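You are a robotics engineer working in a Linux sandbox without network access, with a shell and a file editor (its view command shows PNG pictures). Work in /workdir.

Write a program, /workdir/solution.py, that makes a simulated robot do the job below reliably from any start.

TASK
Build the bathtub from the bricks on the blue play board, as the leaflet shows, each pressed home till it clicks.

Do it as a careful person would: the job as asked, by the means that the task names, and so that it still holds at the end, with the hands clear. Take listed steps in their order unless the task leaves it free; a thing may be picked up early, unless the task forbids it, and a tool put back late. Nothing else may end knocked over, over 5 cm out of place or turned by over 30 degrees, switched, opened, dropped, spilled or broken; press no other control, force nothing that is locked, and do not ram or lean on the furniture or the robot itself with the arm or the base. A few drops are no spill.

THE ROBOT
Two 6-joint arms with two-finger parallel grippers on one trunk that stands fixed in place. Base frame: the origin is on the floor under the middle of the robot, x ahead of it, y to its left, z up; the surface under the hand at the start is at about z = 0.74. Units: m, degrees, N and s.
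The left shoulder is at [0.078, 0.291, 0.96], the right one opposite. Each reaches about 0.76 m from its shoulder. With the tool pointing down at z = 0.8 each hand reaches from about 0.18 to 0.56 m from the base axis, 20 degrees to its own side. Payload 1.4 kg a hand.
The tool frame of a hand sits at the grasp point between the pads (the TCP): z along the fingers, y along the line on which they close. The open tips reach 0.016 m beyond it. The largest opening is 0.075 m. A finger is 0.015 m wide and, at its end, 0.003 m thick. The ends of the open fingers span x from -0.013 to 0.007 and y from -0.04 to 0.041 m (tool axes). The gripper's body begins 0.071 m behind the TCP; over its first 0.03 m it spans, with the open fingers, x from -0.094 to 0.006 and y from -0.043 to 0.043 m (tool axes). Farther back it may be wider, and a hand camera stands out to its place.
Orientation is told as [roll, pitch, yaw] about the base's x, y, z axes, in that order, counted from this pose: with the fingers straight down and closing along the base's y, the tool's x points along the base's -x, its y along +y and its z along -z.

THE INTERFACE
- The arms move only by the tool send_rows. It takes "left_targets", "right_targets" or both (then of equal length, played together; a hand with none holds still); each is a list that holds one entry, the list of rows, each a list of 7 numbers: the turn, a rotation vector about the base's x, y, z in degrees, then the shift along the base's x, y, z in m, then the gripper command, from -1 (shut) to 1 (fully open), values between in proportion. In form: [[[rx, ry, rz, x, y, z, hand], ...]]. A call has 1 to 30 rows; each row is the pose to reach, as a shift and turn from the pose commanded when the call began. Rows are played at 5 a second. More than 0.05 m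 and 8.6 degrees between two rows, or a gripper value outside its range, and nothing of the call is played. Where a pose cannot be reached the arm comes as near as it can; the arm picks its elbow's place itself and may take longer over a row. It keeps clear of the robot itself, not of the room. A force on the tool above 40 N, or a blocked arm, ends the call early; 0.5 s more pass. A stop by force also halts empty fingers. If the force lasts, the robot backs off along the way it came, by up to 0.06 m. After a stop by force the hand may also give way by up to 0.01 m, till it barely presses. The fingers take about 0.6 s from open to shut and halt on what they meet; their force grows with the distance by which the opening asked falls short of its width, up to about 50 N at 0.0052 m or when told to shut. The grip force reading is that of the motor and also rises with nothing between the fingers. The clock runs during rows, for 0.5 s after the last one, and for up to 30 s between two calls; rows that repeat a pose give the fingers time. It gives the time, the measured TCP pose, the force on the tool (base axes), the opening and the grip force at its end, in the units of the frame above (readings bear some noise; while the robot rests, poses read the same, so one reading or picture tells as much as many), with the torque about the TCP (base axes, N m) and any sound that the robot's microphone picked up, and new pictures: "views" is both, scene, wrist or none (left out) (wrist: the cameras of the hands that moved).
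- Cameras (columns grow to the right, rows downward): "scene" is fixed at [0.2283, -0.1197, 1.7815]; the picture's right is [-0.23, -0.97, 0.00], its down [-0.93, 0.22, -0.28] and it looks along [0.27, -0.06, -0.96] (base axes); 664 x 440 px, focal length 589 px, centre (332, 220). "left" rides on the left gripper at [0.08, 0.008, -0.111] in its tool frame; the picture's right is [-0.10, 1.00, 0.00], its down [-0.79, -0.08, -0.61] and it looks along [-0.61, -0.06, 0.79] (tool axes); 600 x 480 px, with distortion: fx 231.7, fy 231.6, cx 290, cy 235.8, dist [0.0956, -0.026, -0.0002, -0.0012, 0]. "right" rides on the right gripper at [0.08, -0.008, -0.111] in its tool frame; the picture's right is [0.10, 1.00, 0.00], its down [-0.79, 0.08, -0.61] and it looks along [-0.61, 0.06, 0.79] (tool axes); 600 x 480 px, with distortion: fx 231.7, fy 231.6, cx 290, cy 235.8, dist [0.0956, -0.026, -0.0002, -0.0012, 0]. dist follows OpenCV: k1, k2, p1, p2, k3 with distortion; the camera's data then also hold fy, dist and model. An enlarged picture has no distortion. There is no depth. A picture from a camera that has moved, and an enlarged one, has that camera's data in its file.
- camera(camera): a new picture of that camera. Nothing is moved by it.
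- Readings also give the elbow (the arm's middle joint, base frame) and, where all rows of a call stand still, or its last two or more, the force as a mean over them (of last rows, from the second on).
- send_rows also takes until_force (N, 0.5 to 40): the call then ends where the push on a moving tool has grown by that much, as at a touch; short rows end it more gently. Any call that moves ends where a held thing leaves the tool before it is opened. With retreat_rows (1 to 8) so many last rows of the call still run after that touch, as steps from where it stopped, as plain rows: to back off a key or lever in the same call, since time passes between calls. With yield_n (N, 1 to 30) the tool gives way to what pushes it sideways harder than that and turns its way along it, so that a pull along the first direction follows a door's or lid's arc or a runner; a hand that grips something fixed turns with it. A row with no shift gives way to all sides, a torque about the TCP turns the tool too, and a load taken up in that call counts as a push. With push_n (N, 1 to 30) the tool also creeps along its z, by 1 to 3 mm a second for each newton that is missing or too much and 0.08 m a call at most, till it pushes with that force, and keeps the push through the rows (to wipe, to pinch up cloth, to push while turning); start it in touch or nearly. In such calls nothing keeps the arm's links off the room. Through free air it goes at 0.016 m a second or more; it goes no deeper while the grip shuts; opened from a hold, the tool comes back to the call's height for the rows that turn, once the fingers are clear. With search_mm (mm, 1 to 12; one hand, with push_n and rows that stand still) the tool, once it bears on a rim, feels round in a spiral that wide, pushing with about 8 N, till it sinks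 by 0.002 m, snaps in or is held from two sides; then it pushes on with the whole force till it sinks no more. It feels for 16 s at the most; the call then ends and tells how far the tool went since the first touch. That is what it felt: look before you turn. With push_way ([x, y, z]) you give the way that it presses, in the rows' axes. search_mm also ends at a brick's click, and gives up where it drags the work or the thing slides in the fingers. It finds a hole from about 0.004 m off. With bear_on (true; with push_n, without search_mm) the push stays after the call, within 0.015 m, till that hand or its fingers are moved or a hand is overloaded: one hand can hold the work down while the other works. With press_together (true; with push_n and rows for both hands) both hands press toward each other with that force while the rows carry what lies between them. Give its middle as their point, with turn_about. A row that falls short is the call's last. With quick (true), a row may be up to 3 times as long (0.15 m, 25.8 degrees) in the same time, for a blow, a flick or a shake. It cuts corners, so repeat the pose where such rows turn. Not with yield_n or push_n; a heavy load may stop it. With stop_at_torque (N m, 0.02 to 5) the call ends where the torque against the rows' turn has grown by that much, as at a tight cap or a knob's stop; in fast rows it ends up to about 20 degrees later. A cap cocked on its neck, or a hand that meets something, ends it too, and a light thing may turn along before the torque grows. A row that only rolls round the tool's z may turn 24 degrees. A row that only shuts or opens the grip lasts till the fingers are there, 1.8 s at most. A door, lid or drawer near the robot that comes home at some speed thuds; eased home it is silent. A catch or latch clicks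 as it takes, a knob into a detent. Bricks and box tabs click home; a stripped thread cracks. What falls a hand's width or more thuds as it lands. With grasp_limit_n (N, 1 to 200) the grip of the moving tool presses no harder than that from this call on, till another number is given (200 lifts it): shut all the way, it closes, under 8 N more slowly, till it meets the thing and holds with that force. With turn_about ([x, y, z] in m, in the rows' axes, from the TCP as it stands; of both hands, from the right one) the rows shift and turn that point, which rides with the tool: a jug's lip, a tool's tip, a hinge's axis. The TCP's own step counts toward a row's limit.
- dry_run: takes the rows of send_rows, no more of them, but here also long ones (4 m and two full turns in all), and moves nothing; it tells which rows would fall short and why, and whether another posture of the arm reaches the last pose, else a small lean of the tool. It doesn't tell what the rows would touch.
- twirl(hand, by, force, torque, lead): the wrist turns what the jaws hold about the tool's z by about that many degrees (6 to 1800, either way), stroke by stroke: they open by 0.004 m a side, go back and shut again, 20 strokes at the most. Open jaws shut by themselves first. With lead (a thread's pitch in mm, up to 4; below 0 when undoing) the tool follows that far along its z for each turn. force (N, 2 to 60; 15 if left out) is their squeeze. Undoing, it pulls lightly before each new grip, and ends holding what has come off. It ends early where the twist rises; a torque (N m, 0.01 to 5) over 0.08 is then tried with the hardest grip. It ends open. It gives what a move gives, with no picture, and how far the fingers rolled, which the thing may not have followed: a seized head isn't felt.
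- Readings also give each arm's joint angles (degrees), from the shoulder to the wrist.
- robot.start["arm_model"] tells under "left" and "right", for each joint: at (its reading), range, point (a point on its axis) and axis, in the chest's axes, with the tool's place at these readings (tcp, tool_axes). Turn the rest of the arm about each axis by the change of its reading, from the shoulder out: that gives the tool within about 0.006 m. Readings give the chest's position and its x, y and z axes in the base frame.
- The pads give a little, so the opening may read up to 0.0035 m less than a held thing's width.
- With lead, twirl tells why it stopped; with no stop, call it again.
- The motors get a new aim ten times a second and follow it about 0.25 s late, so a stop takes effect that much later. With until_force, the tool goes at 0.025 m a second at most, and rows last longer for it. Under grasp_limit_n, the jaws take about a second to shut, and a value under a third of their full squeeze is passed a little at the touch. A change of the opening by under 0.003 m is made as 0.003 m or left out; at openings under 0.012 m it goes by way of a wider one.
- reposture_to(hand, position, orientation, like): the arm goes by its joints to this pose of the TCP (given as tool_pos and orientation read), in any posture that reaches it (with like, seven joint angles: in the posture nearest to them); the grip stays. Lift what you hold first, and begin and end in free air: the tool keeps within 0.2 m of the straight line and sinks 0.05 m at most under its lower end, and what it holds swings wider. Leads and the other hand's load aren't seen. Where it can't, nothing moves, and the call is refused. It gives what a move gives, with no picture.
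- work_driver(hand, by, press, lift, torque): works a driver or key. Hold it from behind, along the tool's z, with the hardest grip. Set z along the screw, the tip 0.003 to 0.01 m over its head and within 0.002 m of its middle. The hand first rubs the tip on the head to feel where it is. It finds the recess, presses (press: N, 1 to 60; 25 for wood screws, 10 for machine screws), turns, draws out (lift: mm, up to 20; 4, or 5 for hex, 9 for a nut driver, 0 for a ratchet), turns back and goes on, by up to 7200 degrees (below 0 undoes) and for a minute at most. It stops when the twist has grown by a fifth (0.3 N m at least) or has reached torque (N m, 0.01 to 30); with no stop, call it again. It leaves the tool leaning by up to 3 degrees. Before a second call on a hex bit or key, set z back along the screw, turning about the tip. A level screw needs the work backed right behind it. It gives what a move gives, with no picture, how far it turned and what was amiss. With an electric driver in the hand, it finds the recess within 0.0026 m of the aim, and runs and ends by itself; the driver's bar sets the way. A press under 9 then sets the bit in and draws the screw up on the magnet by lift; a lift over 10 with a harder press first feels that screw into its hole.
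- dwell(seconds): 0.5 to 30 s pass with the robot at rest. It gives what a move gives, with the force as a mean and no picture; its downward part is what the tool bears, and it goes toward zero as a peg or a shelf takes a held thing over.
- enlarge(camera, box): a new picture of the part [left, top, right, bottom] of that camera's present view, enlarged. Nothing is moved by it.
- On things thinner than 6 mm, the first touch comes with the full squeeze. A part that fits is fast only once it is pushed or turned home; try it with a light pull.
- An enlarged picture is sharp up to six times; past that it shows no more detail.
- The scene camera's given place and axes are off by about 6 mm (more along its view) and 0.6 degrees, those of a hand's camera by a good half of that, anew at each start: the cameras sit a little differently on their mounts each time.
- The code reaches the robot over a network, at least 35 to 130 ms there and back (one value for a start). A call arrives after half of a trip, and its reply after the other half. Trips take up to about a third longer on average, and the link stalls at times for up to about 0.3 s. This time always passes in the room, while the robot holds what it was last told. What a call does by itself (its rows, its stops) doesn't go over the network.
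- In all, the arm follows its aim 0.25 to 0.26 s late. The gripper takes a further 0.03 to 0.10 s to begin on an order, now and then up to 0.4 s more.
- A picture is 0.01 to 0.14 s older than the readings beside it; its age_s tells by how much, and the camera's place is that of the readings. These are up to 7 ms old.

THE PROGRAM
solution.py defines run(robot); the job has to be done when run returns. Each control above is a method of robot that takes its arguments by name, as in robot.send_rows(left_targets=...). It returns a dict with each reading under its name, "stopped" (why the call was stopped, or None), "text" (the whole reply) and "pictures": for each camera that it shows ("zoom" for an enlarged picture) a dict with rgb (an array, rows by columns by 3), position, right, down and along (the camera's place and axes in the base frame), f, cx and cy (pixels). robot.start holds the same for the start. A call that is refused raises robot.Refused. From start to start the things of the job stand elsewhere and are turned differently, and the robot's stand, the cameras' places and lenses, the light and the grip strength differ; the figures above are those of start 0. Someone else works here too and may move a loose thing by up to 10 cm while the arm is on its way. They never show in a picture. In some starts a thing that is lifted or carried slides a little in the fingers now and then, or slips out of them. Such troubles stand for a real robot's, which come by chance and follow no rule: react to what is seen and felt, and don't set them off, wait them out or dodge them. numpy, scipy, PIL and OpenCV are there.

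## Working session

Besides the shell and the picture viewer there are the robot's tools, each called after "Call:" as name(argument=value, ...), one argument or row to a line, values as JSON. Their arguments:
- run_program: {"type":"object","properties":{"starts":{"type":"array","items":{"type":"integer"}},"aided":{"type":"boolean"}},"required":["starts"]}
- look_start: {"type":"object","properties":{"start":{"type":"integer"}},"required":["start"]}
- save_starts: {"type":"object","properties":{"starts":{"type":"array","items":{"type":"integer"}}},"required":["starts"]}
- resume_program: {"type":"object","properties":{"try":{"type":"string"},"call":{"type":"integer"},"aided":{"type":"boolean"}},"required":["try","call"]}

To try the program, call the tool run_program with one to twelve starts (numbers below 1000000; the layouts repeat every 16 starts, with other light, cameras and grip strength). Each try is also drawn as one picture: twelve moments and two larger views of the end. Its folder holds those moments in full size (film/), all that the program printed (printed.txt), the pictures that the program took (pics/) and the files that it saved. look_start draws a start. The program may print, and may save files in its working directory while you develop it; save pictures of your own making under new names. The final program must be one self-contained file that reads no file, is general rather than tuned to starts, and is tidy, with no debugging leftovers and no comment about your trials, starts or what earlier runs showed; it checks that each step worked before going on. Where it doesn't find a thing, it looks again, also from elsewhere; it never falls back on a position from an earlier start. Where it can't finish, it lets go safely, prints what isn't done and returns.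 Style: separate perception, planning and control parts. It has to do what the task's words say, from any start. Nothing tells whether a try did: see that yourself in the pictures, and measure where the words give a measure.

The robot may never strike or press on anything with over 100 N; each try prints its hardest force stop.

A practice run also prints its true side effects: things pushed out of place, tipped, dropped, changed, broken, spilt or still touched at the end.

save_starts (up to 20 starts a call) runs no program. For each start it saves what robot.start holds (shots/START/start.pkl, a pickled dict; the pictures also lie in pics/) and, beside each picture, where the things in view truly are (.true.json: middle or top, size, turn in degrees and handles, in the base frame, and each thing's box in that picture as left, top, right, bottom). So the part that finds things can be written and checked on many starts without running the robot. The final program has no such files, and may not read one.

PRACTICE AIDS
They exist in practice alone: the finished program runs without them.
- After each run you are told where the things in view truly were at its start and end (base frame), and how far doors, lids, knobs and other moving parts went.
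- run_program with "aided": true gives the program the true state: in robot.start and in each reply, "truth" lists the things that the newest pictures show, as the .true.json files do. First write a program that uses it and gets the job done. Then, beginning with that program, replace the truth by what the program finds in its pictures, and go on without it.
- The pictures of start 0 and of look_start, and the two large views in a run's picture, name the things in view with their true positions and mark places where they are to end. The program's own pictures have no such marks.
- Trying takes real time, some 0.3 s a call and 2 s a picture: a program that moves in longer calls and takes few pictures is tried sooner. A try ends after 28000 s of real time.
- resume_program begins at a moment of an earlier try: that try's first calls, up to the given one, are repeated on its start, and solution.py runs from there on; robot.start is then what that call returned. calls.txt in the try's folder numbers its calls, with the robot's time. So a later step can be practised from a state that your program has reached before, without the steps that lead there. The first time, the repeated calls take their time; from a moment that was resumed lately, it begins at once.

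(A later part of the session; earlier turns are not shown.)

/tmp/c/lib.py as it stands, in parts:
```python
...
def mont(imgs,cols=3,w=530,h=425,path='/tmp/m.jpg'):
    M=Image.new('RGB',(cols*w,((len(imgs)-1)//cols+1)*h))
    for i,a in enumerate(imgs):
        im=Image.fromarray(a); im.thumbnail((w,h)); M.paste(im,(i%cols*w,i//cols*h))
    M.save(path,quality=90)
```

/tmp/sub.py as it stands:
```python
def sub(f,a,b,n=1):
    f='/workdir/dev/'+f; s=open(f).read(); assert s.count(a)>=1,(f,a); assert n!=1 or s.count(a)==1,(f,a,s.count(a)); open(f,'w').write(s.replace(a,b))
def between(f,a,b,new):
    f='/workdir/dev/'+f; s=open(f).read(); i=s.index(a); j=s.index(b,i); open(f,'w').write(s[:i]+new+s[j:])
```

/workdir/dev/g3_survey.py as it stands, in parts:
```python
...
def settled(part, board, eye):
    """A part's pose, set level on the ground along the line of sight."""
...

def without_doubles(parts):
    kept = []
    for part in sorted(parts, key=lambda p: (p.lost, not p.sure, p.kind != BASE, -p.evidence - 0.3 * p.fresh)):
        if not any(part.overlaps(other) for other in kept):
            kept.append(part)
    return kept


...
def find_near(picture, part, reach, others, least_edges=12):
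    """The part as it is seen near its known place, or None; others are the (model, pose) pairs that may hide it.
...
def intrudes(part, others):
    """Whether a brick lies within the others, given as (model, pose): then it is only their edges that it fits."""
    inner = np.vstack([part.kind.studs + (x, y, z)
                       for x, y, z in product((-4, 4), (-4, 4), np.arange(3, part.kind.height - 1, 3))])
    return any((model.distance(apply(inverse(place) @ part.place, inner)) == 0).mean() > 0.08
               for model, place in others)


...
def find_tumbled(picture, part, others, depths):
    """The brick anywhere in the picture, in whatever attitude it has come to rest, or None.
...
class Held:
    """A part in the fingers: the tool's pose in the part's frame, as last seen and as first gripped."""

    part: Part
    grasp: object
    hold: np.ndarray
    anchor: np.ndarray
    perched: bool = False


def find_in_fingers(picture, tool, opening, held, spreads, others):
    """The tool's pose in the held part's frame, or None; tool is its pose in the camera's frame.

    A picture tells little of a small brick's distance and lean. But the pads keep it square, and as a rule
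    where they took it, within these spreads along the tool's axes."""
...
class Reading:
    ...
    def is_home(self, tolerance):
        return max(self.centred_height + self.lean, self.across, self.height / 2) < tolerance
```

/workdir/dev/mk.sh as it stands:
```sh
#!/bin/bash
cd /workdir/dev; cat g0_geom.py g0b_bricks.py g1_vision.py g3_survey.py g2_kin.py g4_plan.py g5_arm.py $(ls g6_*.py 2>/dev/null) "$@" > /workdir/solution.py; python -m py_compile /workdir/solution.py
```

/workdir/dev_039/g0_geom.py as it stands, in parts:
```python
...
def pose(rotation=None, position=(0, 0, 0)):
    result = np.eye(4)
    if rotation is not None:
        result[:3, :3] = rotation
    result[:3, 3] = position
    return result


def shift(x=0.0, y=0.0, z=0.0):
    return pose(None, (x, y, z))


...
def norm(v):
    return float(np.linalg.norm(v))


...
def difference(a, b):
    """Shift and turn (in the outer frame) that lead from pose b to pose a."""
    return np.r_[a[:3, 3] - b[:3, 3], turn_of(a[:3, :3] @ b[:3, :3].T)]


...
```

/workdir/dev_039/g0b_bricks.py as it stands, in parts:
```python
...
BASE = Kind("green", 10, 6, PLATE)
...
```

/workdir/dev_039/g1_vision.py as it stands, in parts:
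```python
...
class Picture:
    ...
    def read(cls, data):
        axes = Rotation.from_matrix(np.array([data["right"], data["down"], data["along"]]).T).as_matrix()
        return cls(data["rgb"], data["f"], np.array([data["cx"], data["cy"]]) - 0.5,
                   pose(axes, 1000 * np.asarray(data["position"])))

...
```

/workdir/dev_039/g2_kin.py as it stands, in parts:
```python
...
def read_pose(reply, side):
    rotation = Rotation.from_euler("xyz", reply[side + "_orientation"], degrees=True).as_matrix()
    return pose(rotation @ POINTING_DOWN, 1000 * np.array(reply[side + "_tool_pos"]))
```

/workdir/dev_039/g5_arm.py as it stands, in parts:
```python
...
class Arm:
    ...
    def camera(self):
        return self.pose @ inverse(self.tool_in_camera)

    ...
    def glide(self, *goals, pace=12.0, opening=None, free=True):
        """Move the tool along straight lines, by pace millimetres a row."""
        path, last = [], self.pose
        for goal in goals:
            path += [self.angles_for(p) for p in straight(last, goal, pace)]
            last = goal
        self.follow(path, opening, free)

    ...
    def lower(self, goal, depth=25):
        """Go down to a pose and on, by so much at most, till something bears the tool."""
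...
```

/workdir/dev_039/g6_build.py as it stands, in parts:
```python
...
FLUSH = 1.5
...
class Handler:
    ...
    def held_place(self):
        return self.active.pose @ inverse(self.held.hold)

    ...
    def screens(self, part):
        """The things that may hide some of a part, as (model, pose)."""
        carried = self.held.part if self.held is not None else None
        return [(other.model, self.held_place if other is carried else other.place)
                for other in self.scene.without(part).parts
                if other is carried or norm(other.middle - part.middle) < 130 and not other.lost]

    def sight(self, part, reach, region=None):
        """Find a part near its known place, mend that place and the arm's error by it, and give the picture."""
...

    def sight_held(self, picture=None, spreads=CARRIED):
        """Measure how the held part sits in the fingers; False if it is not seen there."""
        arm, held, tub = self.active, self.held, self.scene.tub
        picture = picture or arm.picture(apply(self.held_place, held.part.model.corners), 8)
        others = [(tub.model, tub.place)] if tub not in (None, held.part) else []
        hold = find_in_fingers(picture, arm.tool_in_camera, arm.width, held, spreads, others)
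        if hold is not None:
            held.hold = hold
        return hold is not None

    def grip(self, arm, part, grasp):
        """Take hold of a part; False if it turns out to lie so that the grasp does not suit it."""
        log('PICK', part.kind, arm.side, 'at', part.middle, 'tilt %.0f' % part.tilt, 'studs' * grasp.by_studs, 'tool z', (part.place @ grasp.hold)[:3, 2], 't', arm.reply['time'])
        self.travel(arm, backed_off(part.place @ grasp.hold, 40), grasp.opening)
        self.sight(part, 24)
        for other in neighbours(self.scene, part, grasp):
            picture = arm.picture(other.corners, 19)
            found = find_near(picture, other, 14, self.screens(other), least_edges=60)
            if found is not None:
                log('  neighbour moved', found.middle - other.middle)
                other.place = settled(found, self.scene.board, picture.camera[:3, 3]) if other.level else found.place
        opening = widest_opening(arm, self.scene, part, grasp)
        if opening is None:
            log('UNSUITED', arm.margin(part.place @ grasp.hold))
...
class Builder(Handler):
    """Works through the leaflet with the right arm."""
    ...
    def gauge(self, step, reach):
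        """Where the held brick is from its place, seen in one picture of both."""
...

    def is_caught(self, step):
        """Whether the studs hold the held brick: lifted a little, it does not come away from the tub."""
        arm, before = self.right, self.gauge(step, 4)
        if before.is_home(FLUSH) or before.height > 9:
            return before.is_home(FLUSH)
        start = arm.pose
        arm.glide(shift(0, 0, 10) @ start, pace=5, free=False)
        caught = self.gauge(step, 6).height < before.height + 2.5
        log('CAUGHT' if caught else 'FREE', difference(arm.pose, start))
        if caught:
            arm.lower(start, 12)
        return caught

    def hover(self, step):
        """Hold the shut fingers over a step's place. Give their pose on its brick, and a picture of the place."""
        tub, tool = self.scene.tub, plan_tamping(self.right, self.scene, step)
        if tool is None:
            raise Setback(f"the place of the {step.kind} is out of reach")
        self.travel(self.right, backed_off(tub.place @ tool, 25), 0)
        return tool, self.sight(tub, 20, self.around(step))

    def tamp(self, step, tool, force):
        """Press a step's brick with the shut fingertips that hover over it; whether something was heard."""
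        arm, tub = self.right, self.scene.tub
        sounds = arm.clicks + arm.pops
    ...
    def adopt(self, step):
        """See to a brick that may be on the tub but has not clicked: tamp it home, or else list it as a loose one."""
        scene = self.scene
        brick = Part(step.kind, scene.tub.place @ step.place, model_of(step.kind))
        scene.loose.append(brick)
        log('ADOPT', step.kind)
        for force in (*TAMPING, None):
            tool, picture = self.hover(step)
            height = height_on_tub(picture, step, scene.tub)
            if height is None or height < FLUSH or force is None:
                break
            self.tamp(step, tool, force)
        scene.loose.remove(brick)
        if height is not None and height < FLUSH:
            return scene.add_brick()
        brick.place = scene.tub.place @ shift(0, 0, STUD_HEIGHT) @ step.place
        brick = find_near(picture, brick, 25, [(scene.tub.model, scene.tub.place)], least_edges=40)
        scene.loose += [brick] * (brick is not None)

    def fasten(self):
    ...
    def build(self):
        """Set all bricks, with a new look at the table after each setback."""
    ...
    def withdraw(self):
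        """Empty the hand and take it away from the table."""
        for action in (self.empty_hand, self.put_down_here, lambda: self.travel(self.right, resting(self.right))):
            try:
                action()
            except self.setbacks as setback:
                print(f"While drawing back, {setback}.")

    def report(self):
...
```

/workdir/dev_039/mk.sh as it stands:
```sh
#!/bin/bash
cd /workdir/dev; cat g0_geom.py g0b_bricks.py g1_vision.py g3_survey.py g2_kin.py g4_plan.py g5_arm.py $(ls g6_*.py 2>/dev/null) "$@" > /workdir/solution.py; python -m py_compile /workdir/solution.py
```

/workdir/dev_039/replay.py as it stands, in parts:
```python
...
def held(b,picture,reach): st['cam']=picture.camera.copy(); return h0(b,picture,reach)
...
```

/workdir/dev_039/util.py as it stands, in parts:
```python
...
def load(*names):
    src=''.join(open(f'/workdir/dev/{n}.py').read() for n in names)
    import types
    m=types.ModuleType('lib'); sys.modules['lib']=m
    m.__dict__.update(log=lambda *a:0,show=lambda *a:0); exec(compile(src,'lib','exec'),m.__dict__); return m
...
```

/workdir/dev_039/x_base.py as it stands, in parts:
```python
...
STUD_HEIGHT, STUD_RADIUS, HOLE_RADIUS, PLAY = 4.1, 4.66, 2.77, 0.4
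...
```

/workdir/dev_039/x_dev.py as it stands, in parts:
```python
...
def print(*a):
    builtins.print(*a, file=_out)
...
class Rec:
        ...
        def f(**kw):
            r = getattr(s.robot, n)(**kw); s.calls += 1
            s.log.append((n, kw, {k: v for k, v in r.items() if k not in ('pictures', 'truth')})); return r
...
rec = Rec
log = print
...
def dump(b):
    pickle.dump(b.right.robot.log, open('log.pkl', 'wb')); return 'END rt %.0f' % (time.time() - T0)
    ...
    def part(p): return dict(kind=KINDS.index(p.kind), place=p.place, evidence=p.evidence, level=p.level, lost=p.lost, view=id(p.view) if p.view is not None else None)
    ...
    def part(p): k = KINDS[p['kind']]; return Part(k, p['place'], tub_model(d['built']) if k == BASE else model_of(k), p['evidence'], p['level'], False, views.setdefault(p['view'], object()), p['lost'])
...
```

```bash
cd /workdir/dev; cat g0_geom.py g0b_bricks.py; grep -n "def hides" -A28 g1_vision.py; grep -n "def seen_from" -A22 g1_vision.py; cat /tmp/c/lib.py /tmp/c/c.py
```

```text
"""Builds the leaflet's bathtub from the bricks on the play board.

Perception fits the edges of the known bricks to pictures of the hand cameras. Planning chooses where the base
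stands and how each brick is gripped and carried. Control moves the arms by what the cameras show, presses each
brick till it is heard to click, and looks at the table again whenever a step does not work out.
"""

from collections import Counter
from copy import copy
from dataclasses import dataclass, field, replace
from functools import cache
from itertools import chain, cycle, product

import cv2
import numpy as np
from scipy.spatial.transform import Rotation

cv2.setNumThreads(1)

# =============================================================================
# Geometry (millimetres and degrees; a pose is a 4 x 4 matrix)
# =============================================================================

X, Y, Z = np.eye(3)


def pose(rotation=None, position=(0, 0, 0)):
    result = np.eye(4)
    if rotation is not None:
        result[:3, :3] = rotation
    result[:3, 3] = position
    return result


def shift(x=0.0, y=0.0, z=0.0):
    return pose(None, (x, y, z))


def turn(vector):
    """Rotation matrix of a rotation vector in degrees."""
    return cv2.Rodrigues(np.radians(np.asarray(vector, float)))[0]


def turn_of(rotation):
    return Rotation.from_matrix(rotation).as_rotvec(degrees=True)


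def spin(axis, angle):
    return pose(turn(axis * angle))


def inverse(p):
    return pose(p[:3, :3].T, -p[:3, :3].T @ p[:3, 3])


def apply(p, points):
    return np.asarray(points, float) @ p[:3, :3].T + p[:3, 3]


def unit(v):
    return v / (np.linalg.norm(v, axis=-1, keepdims=True) + 1e-12)


def norm(v):
    return float(np.linalg.norm(v))


def wrap(angle, period=360.0):
    return (angle + period / 2) % period - period / 2


def heading(v):
    return float(np.degrees(np.arctan2(v[1], v[0])))


def angle_between(a, b):
    return float(np.degrees(np.arccos(np.clip(unit(a) @ unit(b), -1, 1))))


def turn_onto(a, b):
    """The smallest rotation that takes direction a to direction b."""
    return turn(unit(np.cross(a, b)) * angle_between(a, b))


def difference(a, b):
    """Shift and turn (in the outer frame) that lead from pose b to pose a."""
    return np.r_[a[:3, 3] - b[:3, 3], turn_of(a[:3, :3] @ b[:3, :3].T)]


def nudged(p, step):
    return pose(turn(step[3:]) @ p[:3, :3], p[:3, 3] + step[:3])


def blend(a, b, share):
    return nudged(a, share * difference(b, a))


def first(options):
    """The first option that is not None."""
    return next((option for option in options if option is not None), None)


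# =============================================================================
# The bricks and the leaflet
# =============================================================================

PITCH, BRICK, PLATE = 16.0, 19.2, 6.4
STUD_HEIGHT, STUD_RADIUS, HOLE_RADIUS, PLAY = 4.15, 4.63, 2.9, 0.3
TABLE, BOARD = 740.0, 747.0
COLOURS = {"green": (10, 65, 22), "yellow": (170, 115, 10), "white": (190, 190, 190), "blue": (18, 43, 95),
           "pink": (160, 89, 118), "brown": (60, 35, 25), "purple": (48, 31, 76), "grey": (85, 85, 85),
           "red": (105, 24, 25)}


@dataclass(frozen=True)
class Kind:
    """A sort of brick. Its frame lies in the middle of its underside, with x along its length."""

    colour: str
    studs_x: int
    studs_y: int
    height: float
    round: bool = False

    def __str__(self):
        shape = "round brick" if self.round else "plate" if self.height == PLATE else "brick"
        return f"{self.colour} {self.studs_y}x{self.studs_x} {shape}"

    @property
    def half(self):
        return np.array([self.studs_x * PITCH / 2 - PLAY, self.studs_y * PITCH / 2 - PLAY, self.height / 2])

    @property
    def studs(self):
        return np.array([[(i - (self.studs_x - 1) / 2) * PITCH, (j - (self.studs_y - 1) / 2) * PITCH, 0]
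                         for i in range(self.studs_x) for j in range(self.studs_y)])

    @property
    def corners(self):
        return np.array(list(product((-1, 1), (-1, 1), (0, 2)))) * self.half

    @property
    def symmetry(self):
        """The smallest turn about its upright that leaves it looking the same."""
        return 180 if self.studs_x != self.studs_y else 90 if self.studs_x > 1 else 1


BASE = Kind("green", 10, 6, PLATE)
FOOT = Kind("yellow", 4, 2, BRICK)
FLOOR = Kind("white", 8, 2, PLATE)
WATER = Kind("blue", 3, 2, PLATE)
SIDE = Kind("white", 6, 1, BRICK)
END = Kind("white", 4, 1, BRICK)
BATHER = Kind("pink", 2, 2, BRICK, True)
TRAY = Kind("brown", 4, 1, PLATE)
SOAP = Kind("purple", 2, 1, BRICK)
PIPE = Kind("grey", 2, 1, BRICK)
HOT = Kind("red", 1, 1, BRICK, True)
COLD = Kind("blue", 1, 1, BRICK, True)
SPOUT = Kind("grey", 2, 2, BRICK)


@dataclass(frozen=True)
class Step:
    """A brick's place on the base: the column and row of its middle, and its height in plates."""

    number: int
    kind: Kind
    column: float
    row: float
    level: int
    crosswise: bool = False

    @property
    def place(self):
        return pose(turn(90 * self.crosswise * Z),
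                    ((self.column - 4.5) * PITCH, (self.row - 2.5) * PITCH, self.level * PLATE))


LEAFLET = [
    Step(2, FOOT, 2.5, 2.5, 1, True), Step(2, FOOT, 6.5, 2.5, 1, True),
    Step(3, FLOOR, 4.5, 1.5, 4), Step(3, FLOOR, 4.5, 3.5, 4),
    Step(4, WATER, 3, 2.5, 5), Step(4, WATER, 6, 2.5, 5),
    Step(5, SIDE, 4.5, 4, 5), Step(5, SIDE, 4.5, 1, 5),
    Step(6, END, 1, 2.5, 5, True), Step(6, END, 8, 2.5, 5, True),
    Step(7, BATHER, 3.5, 2.5, 6), Step(7, TRAY, 6, 2.5, 8, True),
    Step(8, SOAP, 6, 2.5, 9, True), Step(8, PIPE, 8, 2.5, 8, True),
    Step(9, COLD, 8, 4, 8), Step(9, HOT, 8, 1, 8),
    Step(10, PIPE, 8, 2.5, 11, True),
    Step(11, SPOUT, 7.5, 2.5, 14),
]
KINDS = [BASE, *dict.fromkeys(step.kind for step in LEAFLET)]


def is_symmetric(built):
    """Whether the tub with so many bricks looks the same after a half turn."""
    return all(replace(step, column=9 - step.column, row=5 - step.row) in LEAFLET[:built] for step in LEAFLET[:built])


def facing_right(place, built):
    """Of two poses in which the tub looks the same, the one with the tap end toward the robot's right."""
    return place @ spin(Z, 180) if is_symmetric(built) and place[1, 0] > 0 else place
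69:    def hides(self, points, eye, grow=-0.12):
70-        """Which points the model's solids hide from the eye (both in the model's frame)."""
71-        p = np.asarray(points, np.float32)
72-        d = unit(np.asarray(eye, np.float32) - p).astype(np.float32)
73-        d[np.abs(d) < 1e-6] = 1e-6
74-        hidden = np.zeros(len(p), bool)
75-        for low, high in self.boxes:
76-            t0, t1 = (low - grow - p) / d, (high + grow - p) / d
77-            leave = np.maximum(t0, t1).min(1)
78-            hidden |= (np.minimum(t0, t1).max(1) < leave) & (leave > 0)
79-        rest = np.flatnonzero(~hidden)
80-        p, d, c = p[rest, :, None], d[rest, :, None], self.cylinders.T
81-        ox, oy = p[:, 0] - c[0], p[:, 1] - c[1]
82-        flat = d[:, 0] ** 2 + d[:, 1] ** 2
83-        room = (c[2] + grow) ** 2 * flat - (ox * d[:, 1] - oy * d[:, 0]) ** 2
84-        i, j = np.nonzero(room > 0)
85-        p, d, flat = p[i, :, 0], d[i, :, 0], flat[i, 0]
86-        middle, reach = -(ox[i, j] * d[:, 0] + oy[i, j] * d[:, 1]) / flat, np.sqrt(room[i, j]) / flat
87-        t0, t1 = (c[3, j] - grow - p[:, 2]) / d[:, 2], (c[4, j] + grow - p[:, 2]) / d[:, 2]
88-        leave = np.minimum(middle + reach, np.maximum(t0, t1))
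89-        hit = (np.maximum(middle - reach, np.minimum(t0, t1)) < leave) & (leave > 0)
90-        hidden[rest[i[hit]]] = True
91-        return hidden
92-
93-    def facing(self, eye):
94-        """The model without the edges that are hidden from this eye."""
95-        other = copy(self)
96-        other.edges = self.edges[~self.hides(self.edges[:, :3], eye)]
97-        return other
--
391:    def hides(self, points, eye, grow):
392-        x, y, z = points.T
393-        pinched = (np.abs(np.abs(y) - self.opening / 2) < 1.5) & (z < TIP + 1) & (x > finger_back(z) - 1.5)
394-        return (x < 7.5) & (pinched | ~self.picture.usable(self.picture.project(apply(self.tool, points))))
107:    def seen_from(self, eye):
108-        """Rows of (point, tangent, label, member) for all edges that face the eye."""
109-        rows = [self.edges]
110-        for shares, group in (([0.5], STUD_SIDE), (np.linspace(0.1, 0.9, 8), OUTLINE)):
111-            c = self.cylinders[self.cylinders[:, 6] == group]
112-            to_eye = eye[:2] - c[:, :2]
113-            base = np.arctan2(to_eye[:, 1], to_eye[:, 0])
114-            spread = np.arccos(np.clip(c[:, 2] / np.linalg.norm(to_eye, axis=1), 0, 1))
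115-            for a in (base + spread, base - spread):
116-                for share in shares:
117-                    side = np.zeros((len(c), 8))
118-                    side[:, 0], side[:, 1] = c[:, 0] + c[:, 2] * np.cos(a), c[:, 1] + c[:, 2] * np.sin(a)
119-                    side[:, 2], side[:, 5] = c[:, 3] + share * (c[:, 4] - c[:, 3]), 1
120-                    side[:, 6], side[:, 7] = group, c[:, 5]
121-                    rows.append(side)
122-        rows = np.vstack(rows)
123-        return rows[~self.hides(rows[:, :3], eye)]
124-
125-
126-class Picture:
127-    """An undistorted picture, the camera's pose in the room, and its edge strengths."""
128-
129-    def __init__(self, rgb, f, centre, camera=None):
import sys,types,json,numpy as np,cv2,os,pickle,glob
from PIL import Image
np.set_printoptions(suppress=True,linewidth=200,precision=2)
D='/workdir/dev/'
src=''.join(open(D+f).read() for f in 'g0_geom.py g0b_bricks.py g1_vision.py g3_survey.py g2_kin.py g4_plan.py g5_arm.py g6_build.py'.split())
m=types.ModuleType('sol'); sys.modules['sol']=m; exec(compile(src,'sol','exec'),m.__dict__)
import time; m.time=time; m.T0=0
LAST={}
def show(p,f,t): LAST[t]=(p,f)
m.show=show; m.log=print; m.keep=lambda *a:None
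def pic(run,n):
    p=f'/workdir/runs/{run}/pics/{n:03d}_zoom'; d=json.load(open(p+'.json')); d['rgb']=np.array(Image.open(p+'.png').convert('RGB')); return m.Picture.read(d)
def overlay(picture,fits,gamma=.7):
    img=((picture.rgb/255.)**gamma*255).astype(np.uint8)
    for fit in fits:
        px=picture.project(m.apply(fit.place,fit.rows[:,:3]))
        for p,s in zip(px,fit.support): cv2.circle(img,tuple((np.clip(p,-99,999)*16).round().astype(int).tolist()),9,(255,255,0) if s>.4 else (255,0,0),-1,cv2.LINE_AA,4)
    return img
def mont(imgs,cols=3,w=530,h=425,path='/tmp/m.jpg'):
    M=Image.new('RGB',(cols*w,((len(imgs)-1)//cols+1)*h))
    for i,a in enumerate(imgs):
        im=Image.fromarray(a); im.thumbnail((w,h)); M.paste(im,(i%cols*w,i//cols*h))
    M.save(path,quality=90)
from lib import *
import time
imgs=[]
def nominal(run,p,side,width):
    st=pickle.load(open(f'/workdir/shots/{run.split("start")[1]}/start.pkl','rb'))
    tool=m.inverse(m.Picture.read(st['pictures'][side]).camera)@m.read_pose(st,side)
    p.blocked=cv2.dilate(m.gripper_mask(p,tool,width),np.ones((15,15),np.uint8))
def fit_tub(p,tub):
    back=m.inverse(p.camera); best=None
    for far in (0,-10,10,-20,20):
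        pl=back@tub.place; pl=m.shift(*far*m.unit(pl[:3,3]))@pl
        f=m.track(p,tub.model,pl,30,m.belief(pl,back[:3,:3],(15,15,10),(5,5,6)),(),(0,-4,4))
        if best is None or f.score>best.score: best=f
        if best.score>.72: break
    tub.place=p.camera@best.place; print('tub %.2f'%best.score)
def test(p,part,others,depths=(-8,8)):
    t=time.time(); fits=[]; L=[]; m.show=lambda p,f,t: fits.append((p,f)); m.log=lambda *a: L.append(a)
    r=m.find_tumbled(p,part,others,depths); print('->',None if r is None else (r.middle,round(r.tilt),round(r.evidence,2)),'%.1fs'%(time.time()-t),len(L))
    seen=[]
    for a in sorted(L,key=lambda a:a[0][-4:],reverse=True):
        if not any(m.norm(a[1]-b)<3 for b in seen) and len(seen)<2: print('   ',*a); seen.append(a[1])
    fits.sort(key=lambda e:-e[1].support.sum() if r is None else m.norm(m.difference(p.camera@e[1].place,r.place)))
    img=overlay(p,[fits[0][1]] if fits else [])
    if fits: img[fits[0][0].blocked>0]//=2
    imgs.append(img); return r
if __name__=='__main__':
    run='039_start106'
    for n in (502,642,484):
        p=pic(run,n); nominal(run,p,'left',75)
        ray=p.camera[:3,:3]@p.ray(p.size/2); c=p.camera[:3,3]+ray*(750-p.camera[2,3])/ray[2]
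        test(p,m.Part(m.END,m.shift(*c-[0,0,9.6]),m.model_of(m.END)),[])
    p=pic(run,584); nominal(run,p,'right',0)
    tub=m.Part(m.BASE,m.pose(m.turn(-90*m.Z),(485,-229,747)),m.tub_model(9)); fit_tub(p,tub)
    test(p,m.Part(m.END,tub.place@m.LEAFLET[9].place,m.model_of(m.END)),[(tub.model,tub.place)],depths=(-8,8,24))
    run='039_start100'
    for n in (950,1015):
        p=pic(run,n); nominal(run,p,'right',0)
        tub=m.Part(m.BASE,m.pose(m.turn(-89*m.Z),(498,-224,747)),m.tub_model(17)); fit_tub(p,tub)
        test(p,m.Part(m.SPOUT,tub.place@m.LEAFLET[17].place,m.model_of(m.SPOUT)),[(tub.model,tub.place)],depths=(-8,8,24))
    mont(imgs)
```

```bash
cd /workdir/dev; cat /tmp/sub.py; python - <<'EOF'
exec(open('/tmp/sub.py').read())
sub('g1_vision.py',"spread = np.arccos(np.clip(c[:, 2] / np.linalg.norm(to_eye, axis=1), 0, 1))","spread = np.arccos(c[:, 2] / np.maximum(np.linalg.norm(to_eye, axis=1), c[:, 2]))")
between('g6_build.py','    def is_caught(self, step):','    def hover(self, step):','''    def is_caught(self, step):
        """Whether the studs hold the held brick: lifted a little, it does not come away from the tub.

        One that comes away stood on top of them, so if it seemed lower, it is nearer to the camera than was thought."""
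        arm, before = self.right, self.gauge(step, 4)
        if before.height > 9 or self.unclicked < 0 and before.is_home(FLUSH):
            return before.height <= 9
        start, error = arm.pose, arm.error
        for rise in (10, 17, 24):
            arm.glide(shift(0, 0, rise) @ start, pace=5, free=False)
            log('  rose', difference(arm.pose, start))
            if arm.pose[2, 3] > start[2, 3] + 6:
                break
        caught = self.gauge(step, 8).height < before.height + 2.5
        log('CAUGHT' if caught else 'FREE')
        if caught:
            arm.error = error
            arm.lower(start, 12)
        else:
            nearer = np.clip(STUD_HEIGHT + before.lean - before.height, 0, 2.5) * np.r_[-before.slope, 1]
            self.held.move(nearer @ self.held_place[:3, :3])
        return caught

''')
sub('g3_survey.py','''    perched: bool = False

''','''    perched: bool = False

    def move(self, offset):
        """Take the part as sitting farther by this offset, given in its own frame."""
        self.hold, self.anchor = shift(*-offset) @ self.hold, shift(*-offset) @ self.anchor

''')
sub('g6_build.py','''    def sight_held(self, picture=None''','''    def lies_as_known(self, part):
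        """Sight a part that is to be gripped; False if it is found only in another place or attitude."""
        try:
            self.sight(part, 24)
            return True
        except Setback:
            picture = self.active.picture(part.corners, 35)
            found = None if part.kind == BASE else find_tumbled(picture, part, self.screens(part), (-8, 8))
            log('TUMBLED', found and (found.middle, found.tilt, found.evidence))
            if found is None:
                raise
        loose = self.scene.loose
        loose[loose.index(part)] = at_rest(found, self.scene.board, picture.camera[:3, 3])
        return False

    def sight_held(self, picture=None''')
sub('g6_build.py','''        self.sight(part, 24)
        for other in neighbours''','''        if not self.lies_as_known(part):
            return False
        for other in neighbours''')
sub('g3_survey.py','''def without_doubles(parts):''','''def at_rest(part, board, eye):
    """The part level on the ground if it nearly is, and else as it is."""
    place = settled(part, board, eye)
    step = difference(place, part.place)
    return replace(part, place=place, level=True) if norm(step[:3]) < 9 and norm(step[3:]) < 6 else part


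def without_doubles(parts):''')
sub('g6_build.py','''        brick.place = scene.tub.place @ shift(0, 0, STUD_HEIGHT) @ step.place
        brick = find_near(picture, brick, 25, [(scene.tub.model, scene.tub.place)], least_edges=40)
        scene.loose += [brick] * (brick is not None)
''','''        brick.place, tub = scene.tub.place @ shift(0, 0, STUD_HEIGHT) @ step.place, [(scene.tub.model, scene.tub.place)]
        found = find_near(picture, brick, 25, tub, least_edges=40)
        if found is None or intrudes(found, tub):
            found = find_tumbled(picture, brick, tub, (-8, 8, 24))
        log('ADOPTED', found and (found.middle, found.tilt, found.evidence))
        scene.loose += [found] * (found is not None)
''')
EOF
sed -n 860,896p /workdir/runs/039_start100/calls.txt | cut -c1-150; sed -n 425,462p /workdir/runs/039_start106/calls.txt | cut -c1-150; cat /workdir/runs/039_start106/printed.txt | head -20
```

```text
def sub(f,a,b,n=1):
    f='/workdir/dev/'+f; s=open(f).read(); assert s.count(a)>=1,(f,a); assert n!=1 or s.count(a)==1,(f,a,s.count(a)); open(f,'w').write(s.replace(a,b))
def between(f,a,b,new):
    f='/workdir/dev/'+f; s=open(f).read(); i=s.index(a); j=s.index(b,i); open(f,'w').write(s[:i]+new+s[j:])
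860 1040.3 s send_rows
861 1041.5 s send_rows
862 1041.6 s enlarge
863 1046.0 s send_rows
864 1046.0 s enlarge
865 1047.5 s send_rows
866 1047.6 s enlarge
867 1049.9 s send_rows
868 1051.3 s send_rows
869 1054.9 s send_rows
870 1055.0 s enlarge
871 1056.5 s send_rows
872 1056.6 s enlarge
873 1058.1 s send_rows
874 1058.1 s enlarge
875 1059.4 s send_rows
876 1059.5 s enlarge
877 1061.0 s send_rows
878 1066.3 s send_rows
879 1066.3 s enlarge
880 1068.2 s send_rows
881 1068.3 s enlarge
882 1069.7 s send_rows
883 1069.8 s enlarge
884 1072.5 s send_rows
885 1072.6 s enlarge
886 1075.5 s send_rows
887 1075.6 s enlarge
888 1075.9 s enlarge
889 1077.3 s send_rows
890 1078.7 s send_rows
891 1079.7 s send_rows
892 1081.1 s send_rows
893 1081.2 s enlarge
894 1082.9 s reposture_to
895 1087.9 s send_rows
896 1088.0 s enlarge
425 544.1 s send_rows
426 544.2 s enlarge
427 546.0 s send_rows
428 546.0 s enlarge
429 547.8 s send_rows
430 547.9 s enlarge
431 549.6 s send_rows
432 549.7 s enlarge
433 552.1 s send_rows
434 552.2 s enlarge
435 553.6 s send_rows
436 555.1 s send_rows
437 559.0 s send_rows
438 559.8 s reposture_to
439 563.6 s send_rows
440 563.8 s enlarge
441 564.3 s enlarge
442 566.4 s send_rows
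443 567.2 s reposture_to
444 571.0 s send_rows
445 571.8 s reposture_to
446 578.6 s send_rows
447 579.6 s send_rows
448 580.8 s send_rows
449 580.9 s enlarge
450 581.1 s enlarge
451 581.2 s enlarge
452 581.3 s enlarge
453 595.0 s send_rows
454 596.0 s send_rows
455 596.8 s reposture_to
456 600.4 s send_rows
457 600.5 s enlarge
458 601.2 s enlarge
459 603.1 s send_rows
460 604.0 s reposture_to
461 607.6 s send_rows
462 608.4 s reposture_to
Looking again, because the white 2x8 plate is not where it was.
Looking again, because the white 1x4 brick is not where it was.
Looking again, because the white 1x4 brick is not where it was.
Looking again, because the white 1x4 brick is not where it was.
Looking again, because no grasp leads on toward setting the white 1x4 brick.
Looking again, because the white 1x4 brick is not where it was.
Looking again, because the white 1x4 brick is not where it was.
Looking again, because the white 1x4 brick is not where it was.
Giving up, because no move leads on.
Not set: white 1x4 brick (step 6), pink 2x2 round brick (step 7), brown 1x4 plate (step 7), purple 1x2 brick (step 8), grey 1x2 brick (step 8), blue 1x1 round brick (step 9), red 1x1 round brick (step 9), grey 1x2 brick (step 10), grey 2x2 brick (step 11)
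```

```bash
cd /workdir/dev; cat > /tmp/r2.py <<'EOF'
CAP = 6000
def run(robot):
    robot = rec(robot); now = robot.start
    robot.start = robot.start0 = pickle.load(open('/workdir/shots/%d/start.pkl' % START, 'rb'))
    b = Builder(robot)
    for a in b.arms: a.reply = now; a.commanded = read_pose(now, a.side)
    b.scene.built = b.fastened = b.right.clicks = BUILT
    b.scene.add_brick = lambda f=b.scene.add_brick: (f(), open('stop','w') if b.scene.built >= UNTIL else None)[0]
    try:
        b.right.glide(shift(0, 0, 40) @ b.right.pose, free=False)
        try: b.build()
        except Defeat as d: print('DEFEAT', d)
        b.withdraw(); b.report(); log(dump(b))
    except Exception: log('CRASH', traceback.format_exc()[-1200:])
EOF
echo "START, BUILT, UNTIL = 106, 9, 10" > /tmp/p.py; rm -f /tmp/stop; ./mk.sh x_dev.py /tmp/p.py /tmp/r2.py; ls /workdir/shots/106 /workdir/shots/100
```

```text
/workdir/shots/100:
pics
start.pkl

/workdir/shots/106:
pics
start.pkl
```

Call:
resume_program(
  try="039_start106",
  call=436,
)

```text
start 106: the program ran to its end; ended at 878 s after 193 calls; force stops 0; side effects: none; picture: runs/041_start106/film.png
truly, at the start (base frame, m): green base plate middle [0.508, -0.229, 0.753], turned 113.0 degrees; yellow two-by-four brick middle [0.637, 0.096, 0.759], turned -133.0 degrees; yellow two-by-four brick middle [0.469, 0.16, 0.759], turned -90.0 degrees; white two-by-eight building plate middle [0.444, -0.544, 0.753], turned -88.0 degrees; white two-by-eight building plate middle [0.526, 0.033, 0.753], turned 90.0 degrees; blue two-by-three building plate middle [0.605, -0.534, 0.753], turned 96.0 degrees; blue two-by-three building plate middle [0.62, -0.475, 0.753], turned 180.0 degrees;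 white one-by-six brick middle [0.444, -0.442, 0.759], turned -1.0 degrees; white one-by-six brick middle [0.575, 0.037, 0.759], turned -91.0 degrees; white one-by-four brick middle [0.526, -0.379, 0.759], turned 64.0 degrees; white one-by-four brick middle [0.425, -0.003, 0.748], turned -100.0 degrees; pink round brick middle [0.642, -0.05, 0.759], turned 65.0 degrees; brown one-by-four building plate middle [0.52, 0.157, 0.753], turned 87.0 degrees; purple one-by-two brick middle [0.614, -0.386, 0.759], turned 98.0 degrees; grey one-by-two brick middle [0.514, -0.595, 0.759], turned -175.0 degrees; red round brick middle [0.545, -0.07, 0.759], turned 179.0 degrees
truly, at the end (base frame, m): green base plate middle [0.483, -0.228, 0.753], turned -92.0 degrees; yellow two-by-four brick middle [0.484, -0.196, 0.766], turned 178.0 degrees; yellow two-by-four brick middle [0.482, -0.26, 0.766], turned -2.0 degrees; white two-by-eight building plate middle [0.467, -0.227, 0.778], turned -92.0 degrees; white two-by-eight building plate middle [0.499, -0.228, 0.778], turned 88.0 degrees; blue two-by-three building plate middle [0.482, -0.252, 0.785], turned 88.0 degrees; blue two-by-three building plate middle [0.484, -0.204, 0.785], turned -92.0 degrees; white one-by-six brick middle [0.507, -0.228, 0.791], turned -92.0 degrees; white one-by-six brick middle [0.459, -0.227, 0.791], turned 88.0 degrees; white one-by-four brick middle [0.485, -0.172, 0.791], turned -2.0 degrees; white one-by-four brick middle [0.481, -0.284, 0.791], turned -2.0 degrees; pink round brick middle [0.642, -0.05, 0.759], turned 65.0 degrees; brown one-by-four building plate middle [0.52, 0.157, 0.753], turned 87.0 degrees; purple one-by-two brick middle [0.614, -0.386, 0.759], turned 98.0 degrees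; red round brick middle [0.545, -0.07, 0.759], turned 179.0 degrees; blue round brick middle [0.455, -0.073, 0.759], turned 52.0 degrees
```

```bash
cd /workdir/runs/041_start106; grep -v "^\[[0-9]*\] \(held\|fit green\)" out.txt | cut -c1-220 | head -120
```

```text
[1] view br4:81
[2] view pi4:88 re1:86 gr2:80 bl1:78 br4:64 wh4:62
[3] view gr60:83 pi4:89 gr2:87 re1:81 bl1:78
[4] view gr4:86 pu2:85 wh4:64 wh4:51
[5] view gr2:80
survey missing ['white 1x4 brick']
[6] view br4:72
survey missing []
== call 48 cpu 30 rt 2318 
PICK white 1x4 brick left at [679.49 396.5  753.76] tilt 180  tool z [ 0.54  0.21 -0.82] t 631.4
[7] fit white 1x4 brick 0.69/0.59 184 
  sight moved [46.63 15.52  0.  ] yaw -1.1 E [ 0.    0.   46.06  0.9   3.74 -0.05]
UNSUITED -15.519050728716934
== call 50 cpu 32 rt 2337 
Looking again, because no grasp leads on toward setting the white 1x4 brick.
SETBACK call 50
[8] view br4:68
survey missing ['white 1x4 brick']
[9] view br4:75
survey missing ['white 1x4 brick']
[10] view pi4:84 re1:83 bl1:82 gr2:77 br4:76
survey missing ['white 1x4 brick']
[11] view gr60:84 pi4:89 re1:83 gr2:83 bl1:78
survey missing ['white 1x4 brick']
[12] view gr60:59 gr4:90 pu2:83
survey missing ['white 1x4 brick']
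[13] view pu2:86 gr2:74 gr4:58
survey missing ['white 1x4 brick']
[14] view re1:85 br4:85
survey missing ['white 1x4 brick']
[15] view re1:86 gr2:84 bl1:83
survey missing ['white 1x4 brick']
[16] view gr60:81 re1:85 gr4:83 gr2:80
survey missing ['white 1x4 brick']
[17] view pu2:90 gr4:85 wh4:75 gr2:61
survey missing ['white 1x4 brick']
[18] view gr2:83
survey missing ['white 1x4 brick']
ADOPT white 1x4 brick
  sight moved [-5.93 -6.27  0.  ] yaw 0.1 E [ 0.    0.    0.73 -0.15  0.67  0.05]
[20] seated 0.50 height 1.53 222
[21] fit white 1x4 brick 0.84/0.73 210 
[22] tumbled 0.45/0.36 ev 0.49 [ 461.72 -313.57  800.24] tilt 173 None
ADOPTED None
== call 117 cpu 85 rt 2637 
PICK white 1x4 brick left at [428.42   3.44 747.7 ] tilt 90  tool z [-0. -0. -1.] t 727.9
[23] fit white 1x4 brick 0.44/0.42 190 
[24] fit white 1x4 brick 0.49/0.41 194 
[25] tumbled 0.50/0.41 ev 0.56 [439.15 -15.23 749.29] tilt 116 None
[26] tumbled 0.91/0.87 ev 0.99 [433.01   0.61 760.15] tilt 118 None
[27] tumbled 0.49/0.36 ev 0.49 [438.41   3.99 748.81] tilt 116 None
[28] tumbled 0.58/0.53 ev 0.53 [439.49  -7.81 752.75] tilt 124 None
[29] tumbled 0.59/0.53 ev 0.51 [428.81  -4.46 768.07] tilt 124 None
[30] tumbled 0.67/0.57 ev 0.64 [432.84   0.25 760.5 ] tilt 118 None
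[31] tumbled 0.64/0.61 ev 0.55 [428.49  -1.97 771.71] tilt 109 None
[32] tumbled 0.90/0.88 ev 0.99 [433.03   0.6  760.13] tilt 118 None
[33] tumbled 0.91/0.88 ev 0.98 [433.04   0.59 760.11] tilt 118 None
[34] tumbled 0.52/0.35 ev 0.56 [438.27 -13.2  750.84] tilt 117 None
[35] tumbled 0.64/0.63 ev 0.55 [426.28   2.94 774.6 ] tilt 121 None
[36] tumbled 0.56/0.46 ev 0.58 [429.19   0.39 762.08] tilt 78 None
[37] tumbled 0.51/0.40 ev 0.50 [431.09   0.   760.16] tilt 106 None
[38] tumbled 0.59/0.54 ev 0.57 [441.73  -4.29 749.21] tilt 124 None
[39] tumbled 0.58/0.38 ev 0.62 [428.15   0.49 764.15] tilt 78 None
[40] tumbled 0.63/0.58 ev 0.45 [444.97 -15.54 748.68] tilt 122 None
[41] tumbled 0.59/0.34 ev 0.58 [434.29 -11.7  760.63] tilt 124 None
[42] tumbled 0.53/0.37 ev 0.56 [437.82  -3.1  750.71] tilt 117 None
[43] tumbled 0.64/0.63 ev 0.57 [430.32   0.42 758.18] tilt 56 None
[44] tumbled 0.52/0.46 ev 0.55 [432.44   0.12 757.89] tilt 155 None
[45] tumbled 0.52/0.42 ev 0.60 [434.98   6.56 757.96] tilt 132 None
[46] tumbled 0.54/0.49 ev 0.56 [431.32   0.25 759.41] tilt 169 None
[47] tumbled 0.59/0.53 ev 0.52 [440.86 -19.75 751.64] tilt 124 None
[48] tumbled 0.57/0.56 ev 0.47 [442.33  -5.51 748.41] tilt 124 None
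[49] tumbled 0.52/0.40 ev 0.57 [431.24   1.22 759.44] tilt 168 None
[50] tumbled 0.50/0.30 ev 0.47 [428.8   -8.17 768.71] tilt 117 None
[51] tumbled 0.64/0.20 ev 0.63 [433.55 -13.19 760.36] tilt 118 None
[52] tumbled 0.48/0.37 ev 0.51 [431.88  -0.57 758.53] tilt 159 None
[53] tumbled 0.54/0.46 ev 0.56 [431.71   0.59 759.27] tilt 108 None
[54] tumbled 0.60/0.47 ev 0.59 [434.2   -2.89 758.18] tilt 118 None
[55] tumbled 0.79/0.76 ev 0.83 [433.6    0.73 760.71] tilt 124 None
[56] tumbled 0.51/0.35 ev 0.51 [436.67  -7.95 753.53] tilt 117 None
[57] tumbled 0.61/0.34 ev 0.56 [434.45 -12.5  760.42] tilt 124 None
[58] tumbled 0.48/0.43 ev 0.50 [439.18  -6.75 739.35] tilt 156 None
[59] tumbled 0.47/0.46 ev 0.52 [434.67  -1.56 751.45] tilt 79 None
[60] tumbled 0.46/0.38 ev 0.48 [428.89   0.17 759.03] tilt 64 None
[61] tumbled 0.61/0.51 ev 0.46 [436.36  -4.03 754.26] tilt 62 None
[62] tumbled 0.52/0.48 ev 0.45 [438.33  -5.04 736.24] tilt 152 None
[63] tumbled 0.91/0.87 ev 0.94 [433.03   0.6  760.17] tilt 118 None
[64] tumbled 0.49/0.41 ev 0.53 [423.15   3.25 778.16] tilt 141 None
[65] tumbled 0.55/0.51 ev 0.59 [434.66   1.57 747.34] tilt 162 None
[66] tumbled 0.55/0.42 ev 0.59 [434.51  -2.49 757.48] tilt 118 None
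[67] tumbled 0.66/0.57 ev 0.59 [428.9   -8.56 771.61] tilt 120 None
[68] tumbled 0.57/0.49 ev 0.50 [431.17  -9.06 764.98] tilt 124 None
[69] tumbled 0.57/0.36 ev 0.60 [428.06   0.46 764.34] tilt 78 None
[70] tumbled 0.49/0.32 ev 0.49 [428.31   1.06 764.31] tilt 79 None
[71] tumbled 0.47/0.40 ev 0.48 [428.1    0.12 760.6 ] tilt 64 None
[72] tumbled 0.60/0.50 ev 0.58 [436.15  -5.16 757.42] tilt 124 None
[73] tumbled 0.56/0.12 ev 0.46 [435.73 -21.9  759.25] tilt 124 None
[74] tumbled 0.59/0.50 ev 0.54 [436.56  -3.57 756.7 ] tilt 124 None
[75] tumbled 0.50/0.38 ev 0.56 [435.53   1.75 749.42] tilt 80 None
[76] tumbled 0.72/0.65 ev 0.57 [432.25   0.26 762.71] tilt 56 None
[77] tumbled 0.60/0.41 ev 0.67 [432.72   1.16 762.16] tilt 134 None
[78] tumbled 0.54/0.45 ev 0.54 [431.39   0.33 759.28] tilt 169 None
[79] tumbled 0.51/0.45 ev 0.58 [430.36   0.69 761.7 ] tilt 145 None
[80] tumbled 0.79/0.75 ev 0.83 [433.61   0.72 760.7 ] tilt 124 None
[81] tumbled 0.91/0.87 ev 0.99 [433.02   0.6  760.14] tilt 118 None
[82] tumbled 0.54/0.45 ev 0.48 [432.22   0.09 761.73] tilt 118 None
[83] tumbled 0.91/0.87 ev 1.00 [433.01   0.61 760.15] tilt 118 None
[84] tumbled 0.91/0.87 ev 0.99 [433.01   0.61 760.15] tilt 118 None
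[85] tumbled 0.91/0.87 ev 0.99 [433.03   0.6  760.13] tilt 118 None
[86] tumbled 0.90/0.87 ev 0.99 [433.03   0.6  760.12] tilt 118 None
[87] tumbled 0.59/0.48 ev 0.56 [433.23  -0.92 759.86] tilt 118 None
[88] tumbled 0.90/0.88 ev 0.99 [433.02   0.6  760.14] tilt 118 None
[89] tumbled 0.79/0.76 ev 0.83 [433.56   0.74 760.77] tilt 124 None
[90] tumbled 0.51/0.46 ev 0.58 [430.38   0.69 761.65] tilt 145 None
[91] tumbled 0.54/0.47 ev 0.54 [431.39   0.33 759.29] tilt 169 None
[92] tumbled 0.54/0.46 ev 0.48 [432.18   0.09 761.81] tilt 118 None
[93] tumbled 0.91/0.88 ev 1.00 [433.01   0.61 760.15] tilt 118 None
[94] tumbled 0.91/0.88 ev 0.99 [433.01   0.61 760.15] tilt 118 None
[95] tumbled 0.90/0.88 ev 0.98 [433.03   0.59 760.12] tilt 118 None
[96] tumbled 0.90/0.88 ev 0.99 [433.03   0.6  760.12] tilt 118 None
```

```bash
cd /workdir/runs/041_start106; grep -v "^\[[0-9]*\] \(held\|fit green\|tumbled\)" out.txt | cut -c1-200 | tail -n +42 | head -70; cat > /tmp/c/e.py <<'EOF'
from lib import *
R='/workdir/runs/041_start106/'
imgs=[np.array(Image.open(R+'d007_sight.jpg'))]
for n in (1,2,6): imgs.append(pickle.load(open(R+'v%03d.pkl'%n,'rb'))['rgb'])
mont(imgs,2,800,560)
EOF
cd /tmp/c; python e.py
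```

```text
[21] fit white 1x4 brick 0.84/0.73 210 
ADOPTED None
== call 117 cpu 85 rt 2637 
PICK white 1x4 brick left at [428.42   3.44 747.7 ] tilt 90  tool z [-0. -0. -1.] t 727.9
[23] fit white 1x4 brick 0.44/0.42 190 
[24] fit white 1x4 brick 0.49/0.41 194 
TUMBLED (array([433.01,   0.61, 760.15]), 117.81699225042995, 1.0)
== call 123 cpu 95 rt 2683 
PICK white 1x4 brick left at [433.01   0.61 760.15] tilt 118  tool z [ 0.47  0.01 -0.88] t 772.5
[118] fit white 1x4 brick 0.87/0.84 269 
  sight moved [ 2.37 -1.54 -1.34] yaw -1.1 E [0.   0.   7.6  2.39 0.55 0.27]
[119] fit blue 1x1 round brick 0.64/0.64 75 
  neighbour moved [  1.59 -10.36   8.76]
[120] fit white 1x4 brick 0.78/0.76 270 
  sight moved [ 1.41  2.69 -0.9 ] yaw 0.3 E [0.   0.   7.6  2.39 0.55 0.27]
[121] fit white 1x4 brick 0.85/0.83 270 
  sight moved [ 0.46 -0.26  0.52] yaw 0.3 E [0.   0.   7.6  2.39 0.55 0.27]
  at [-0.67 -0.9   0.79]
  shut w 62.7 of 63.4 from 75
DOWN white 1x4 brick [-0.46  2.76  8.61  0.34  0.46  0.17] t 800.1
[124] fit white 1x4 brick 0.77/0.72 269 
  sight moved [ 0.01 -0.14  0.  ] yaw 0.1 E [ 0.    0.   -1.2   3.37  0.39  0.28]
== call 142 cpu 96 rt 2768 
PICK white 1x4 brick left at [382.38 -60.94 747.7 ] tilt 90  tool z [ 0.37 -0.44 -0.82] t 802.9
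[125] fit white 1x4 brick 0.78/0.77 294 
  sight moved [ 1.93 -0.7   0.  ] yaw -1.1 E [ 0.    0.   -1.42  2.53  0.32  0.28]
[126] fit white 1x4 brick 0.75/0.70 294 
  sight moved [-0.84 -1.39  0.  ] yaw -0.2 E [ 0.    0.   -2.54  2.34  0.13  0.28]
[127] fit white 1x4 brick 0.83/0.77 282 
  sight moved [-1.38 -0.51 -0.  ] yaw -0.1 E [ 0.    0.   -1.94  2.42  0.21  0.28]
  at [ 0.59  1.82 -0.18]
  shut w 63.0 of 63.4 from 75
  free 0.80 again 0.80 first 0.80
DOWN white 1x4 brick [ 2.04 -1.35 -2.97 -0.14  0.09  0.14] t 828.6
[130] fit white 1x4 brick 0.89/0.84 294 
  sight moved [-2.52 -1.    0.  ] yaw -0.7 E [0.   0.   2.18 2.66 0.51 0.28]
== call 161 cpu 100 rt 2852 
PICK white 1x4 brick right at [ 381.76 -140.85  749.6 ] tilt 0  tool z [ 0.  0. -1.] t 767.7
[131] fit white 1x4 brick 0.81/0.76 268 
  sight moved [1.43 4.81 0.  ] yaw 2.3 E [ 0.    0.   -0.09 -0.49  0.64  0.04]
[132] fit white 1x4 brick 0.82/0.78 311 
  sight moved [-0.56 -0.15  0.  ] yaw -0.2 E [ 0.    0.    0.15 -0.38  1.15  0.05]
[133] fit white 1x4 brick 0.75/0.67 310 
  sight moved [0.32 0.23 0.  ] yaw -0.0 E [ 0.    0.   -0.84  0.16  1.34  0.05]
  at [-0.14  1.77  2.7 ]
[134] fit white 1x4 brick 0.79/0.72 310 
  sight moved [-0.2   0.03  0.  ] yaw -0.0 E [ 0.    0.   -0.95  0.02  1.31  0.05]
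  at [-0.71 -0.01 -0.4 ]
  shut w 14.7 of 15.4 from 39
  free 0.73 again 0.68 first 0.68
SET white 1x4 brick
  sight moved [ 0.24 -2.67  0.  ] yaw -0.3 E [ 0.    0.    0.36 -0.03  0.76  0.05]
  free 0.82 again 0.80 first 0.80
 gauge [-0.85  1.41 36.7   0.02 -0.91  0.39] h 35.83 x 1.52 lean 0.38 level 19.2 t 860.2
  sight moved [ 0.19 -0.    0.  ] yaw 0.0 E [ 0.    0.    0.51 -0.08  0.73  0.05]
 gauge [-1.16 -2.5  24.85 -0.06  0.08  0.11] h 22.72 x 2.31 lean 0.03 level 4.15 t 861.7
  sight moved [-0.53  0.82  0.  ] yaw 0.0 E [ 0.    0.    0.46 -0.06  0.67  0.05]
 gauge [-1.78 -2.43 10.4  -0.03 -0.26 -0.02] h 7.45 x 2.16 lean 0.11 level 4.15 t 863.2
  sight moved [0.07 2.06 0.  ] yaw 0.3 E [ 0.    0.    0.6  -0.07  0.78  0.05]
 gauge [ 1.25 -2.04  4.79 -0.04 -0.5  -0.23] h 6.10 x 2.19 lean 0.21 level 4.15 t 864.9
   hop [ 1.55 -2.    0.    0.  ] lift 1.00 [0.3  0.32 0.27 0.3  0.32 0.27]
  sight moved [ 0.08 -0.87  0.  ] yaw -0.1 E [0.   0.   0.79 0.   0.77 0.05]
  free 0.79 again 0.79 first 0.79
 gauge [-1.9   0.04  4.63  0.59  0.07 -0.26] h 2.00 x 0.34 lean 0.03 level 4.15 t 866.8
   hop [-1.58  0.09  0.    0.  ] lift 1.00 [0.3  0.32 0.27 0.3  0.32 0.27]
  sight moved [-0.61  0.16  0.  ] yaw -0.2 E [ 0.    0.    0.71 -0.04  0.65  0.05]
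  free 0.81 again 0.80 first 0.80
 gauge [-0.17 -0.08  3.57  0.59 -0.46 -0.08] h 3.31 x 0.05 lean 0.20 level 4.15 t 868.7
  HEARD click None
press 29 right [-0.59  0.46  0.08] dq [ 0.1  0.6 -0.4  0.1  0.5  0.1] click
```

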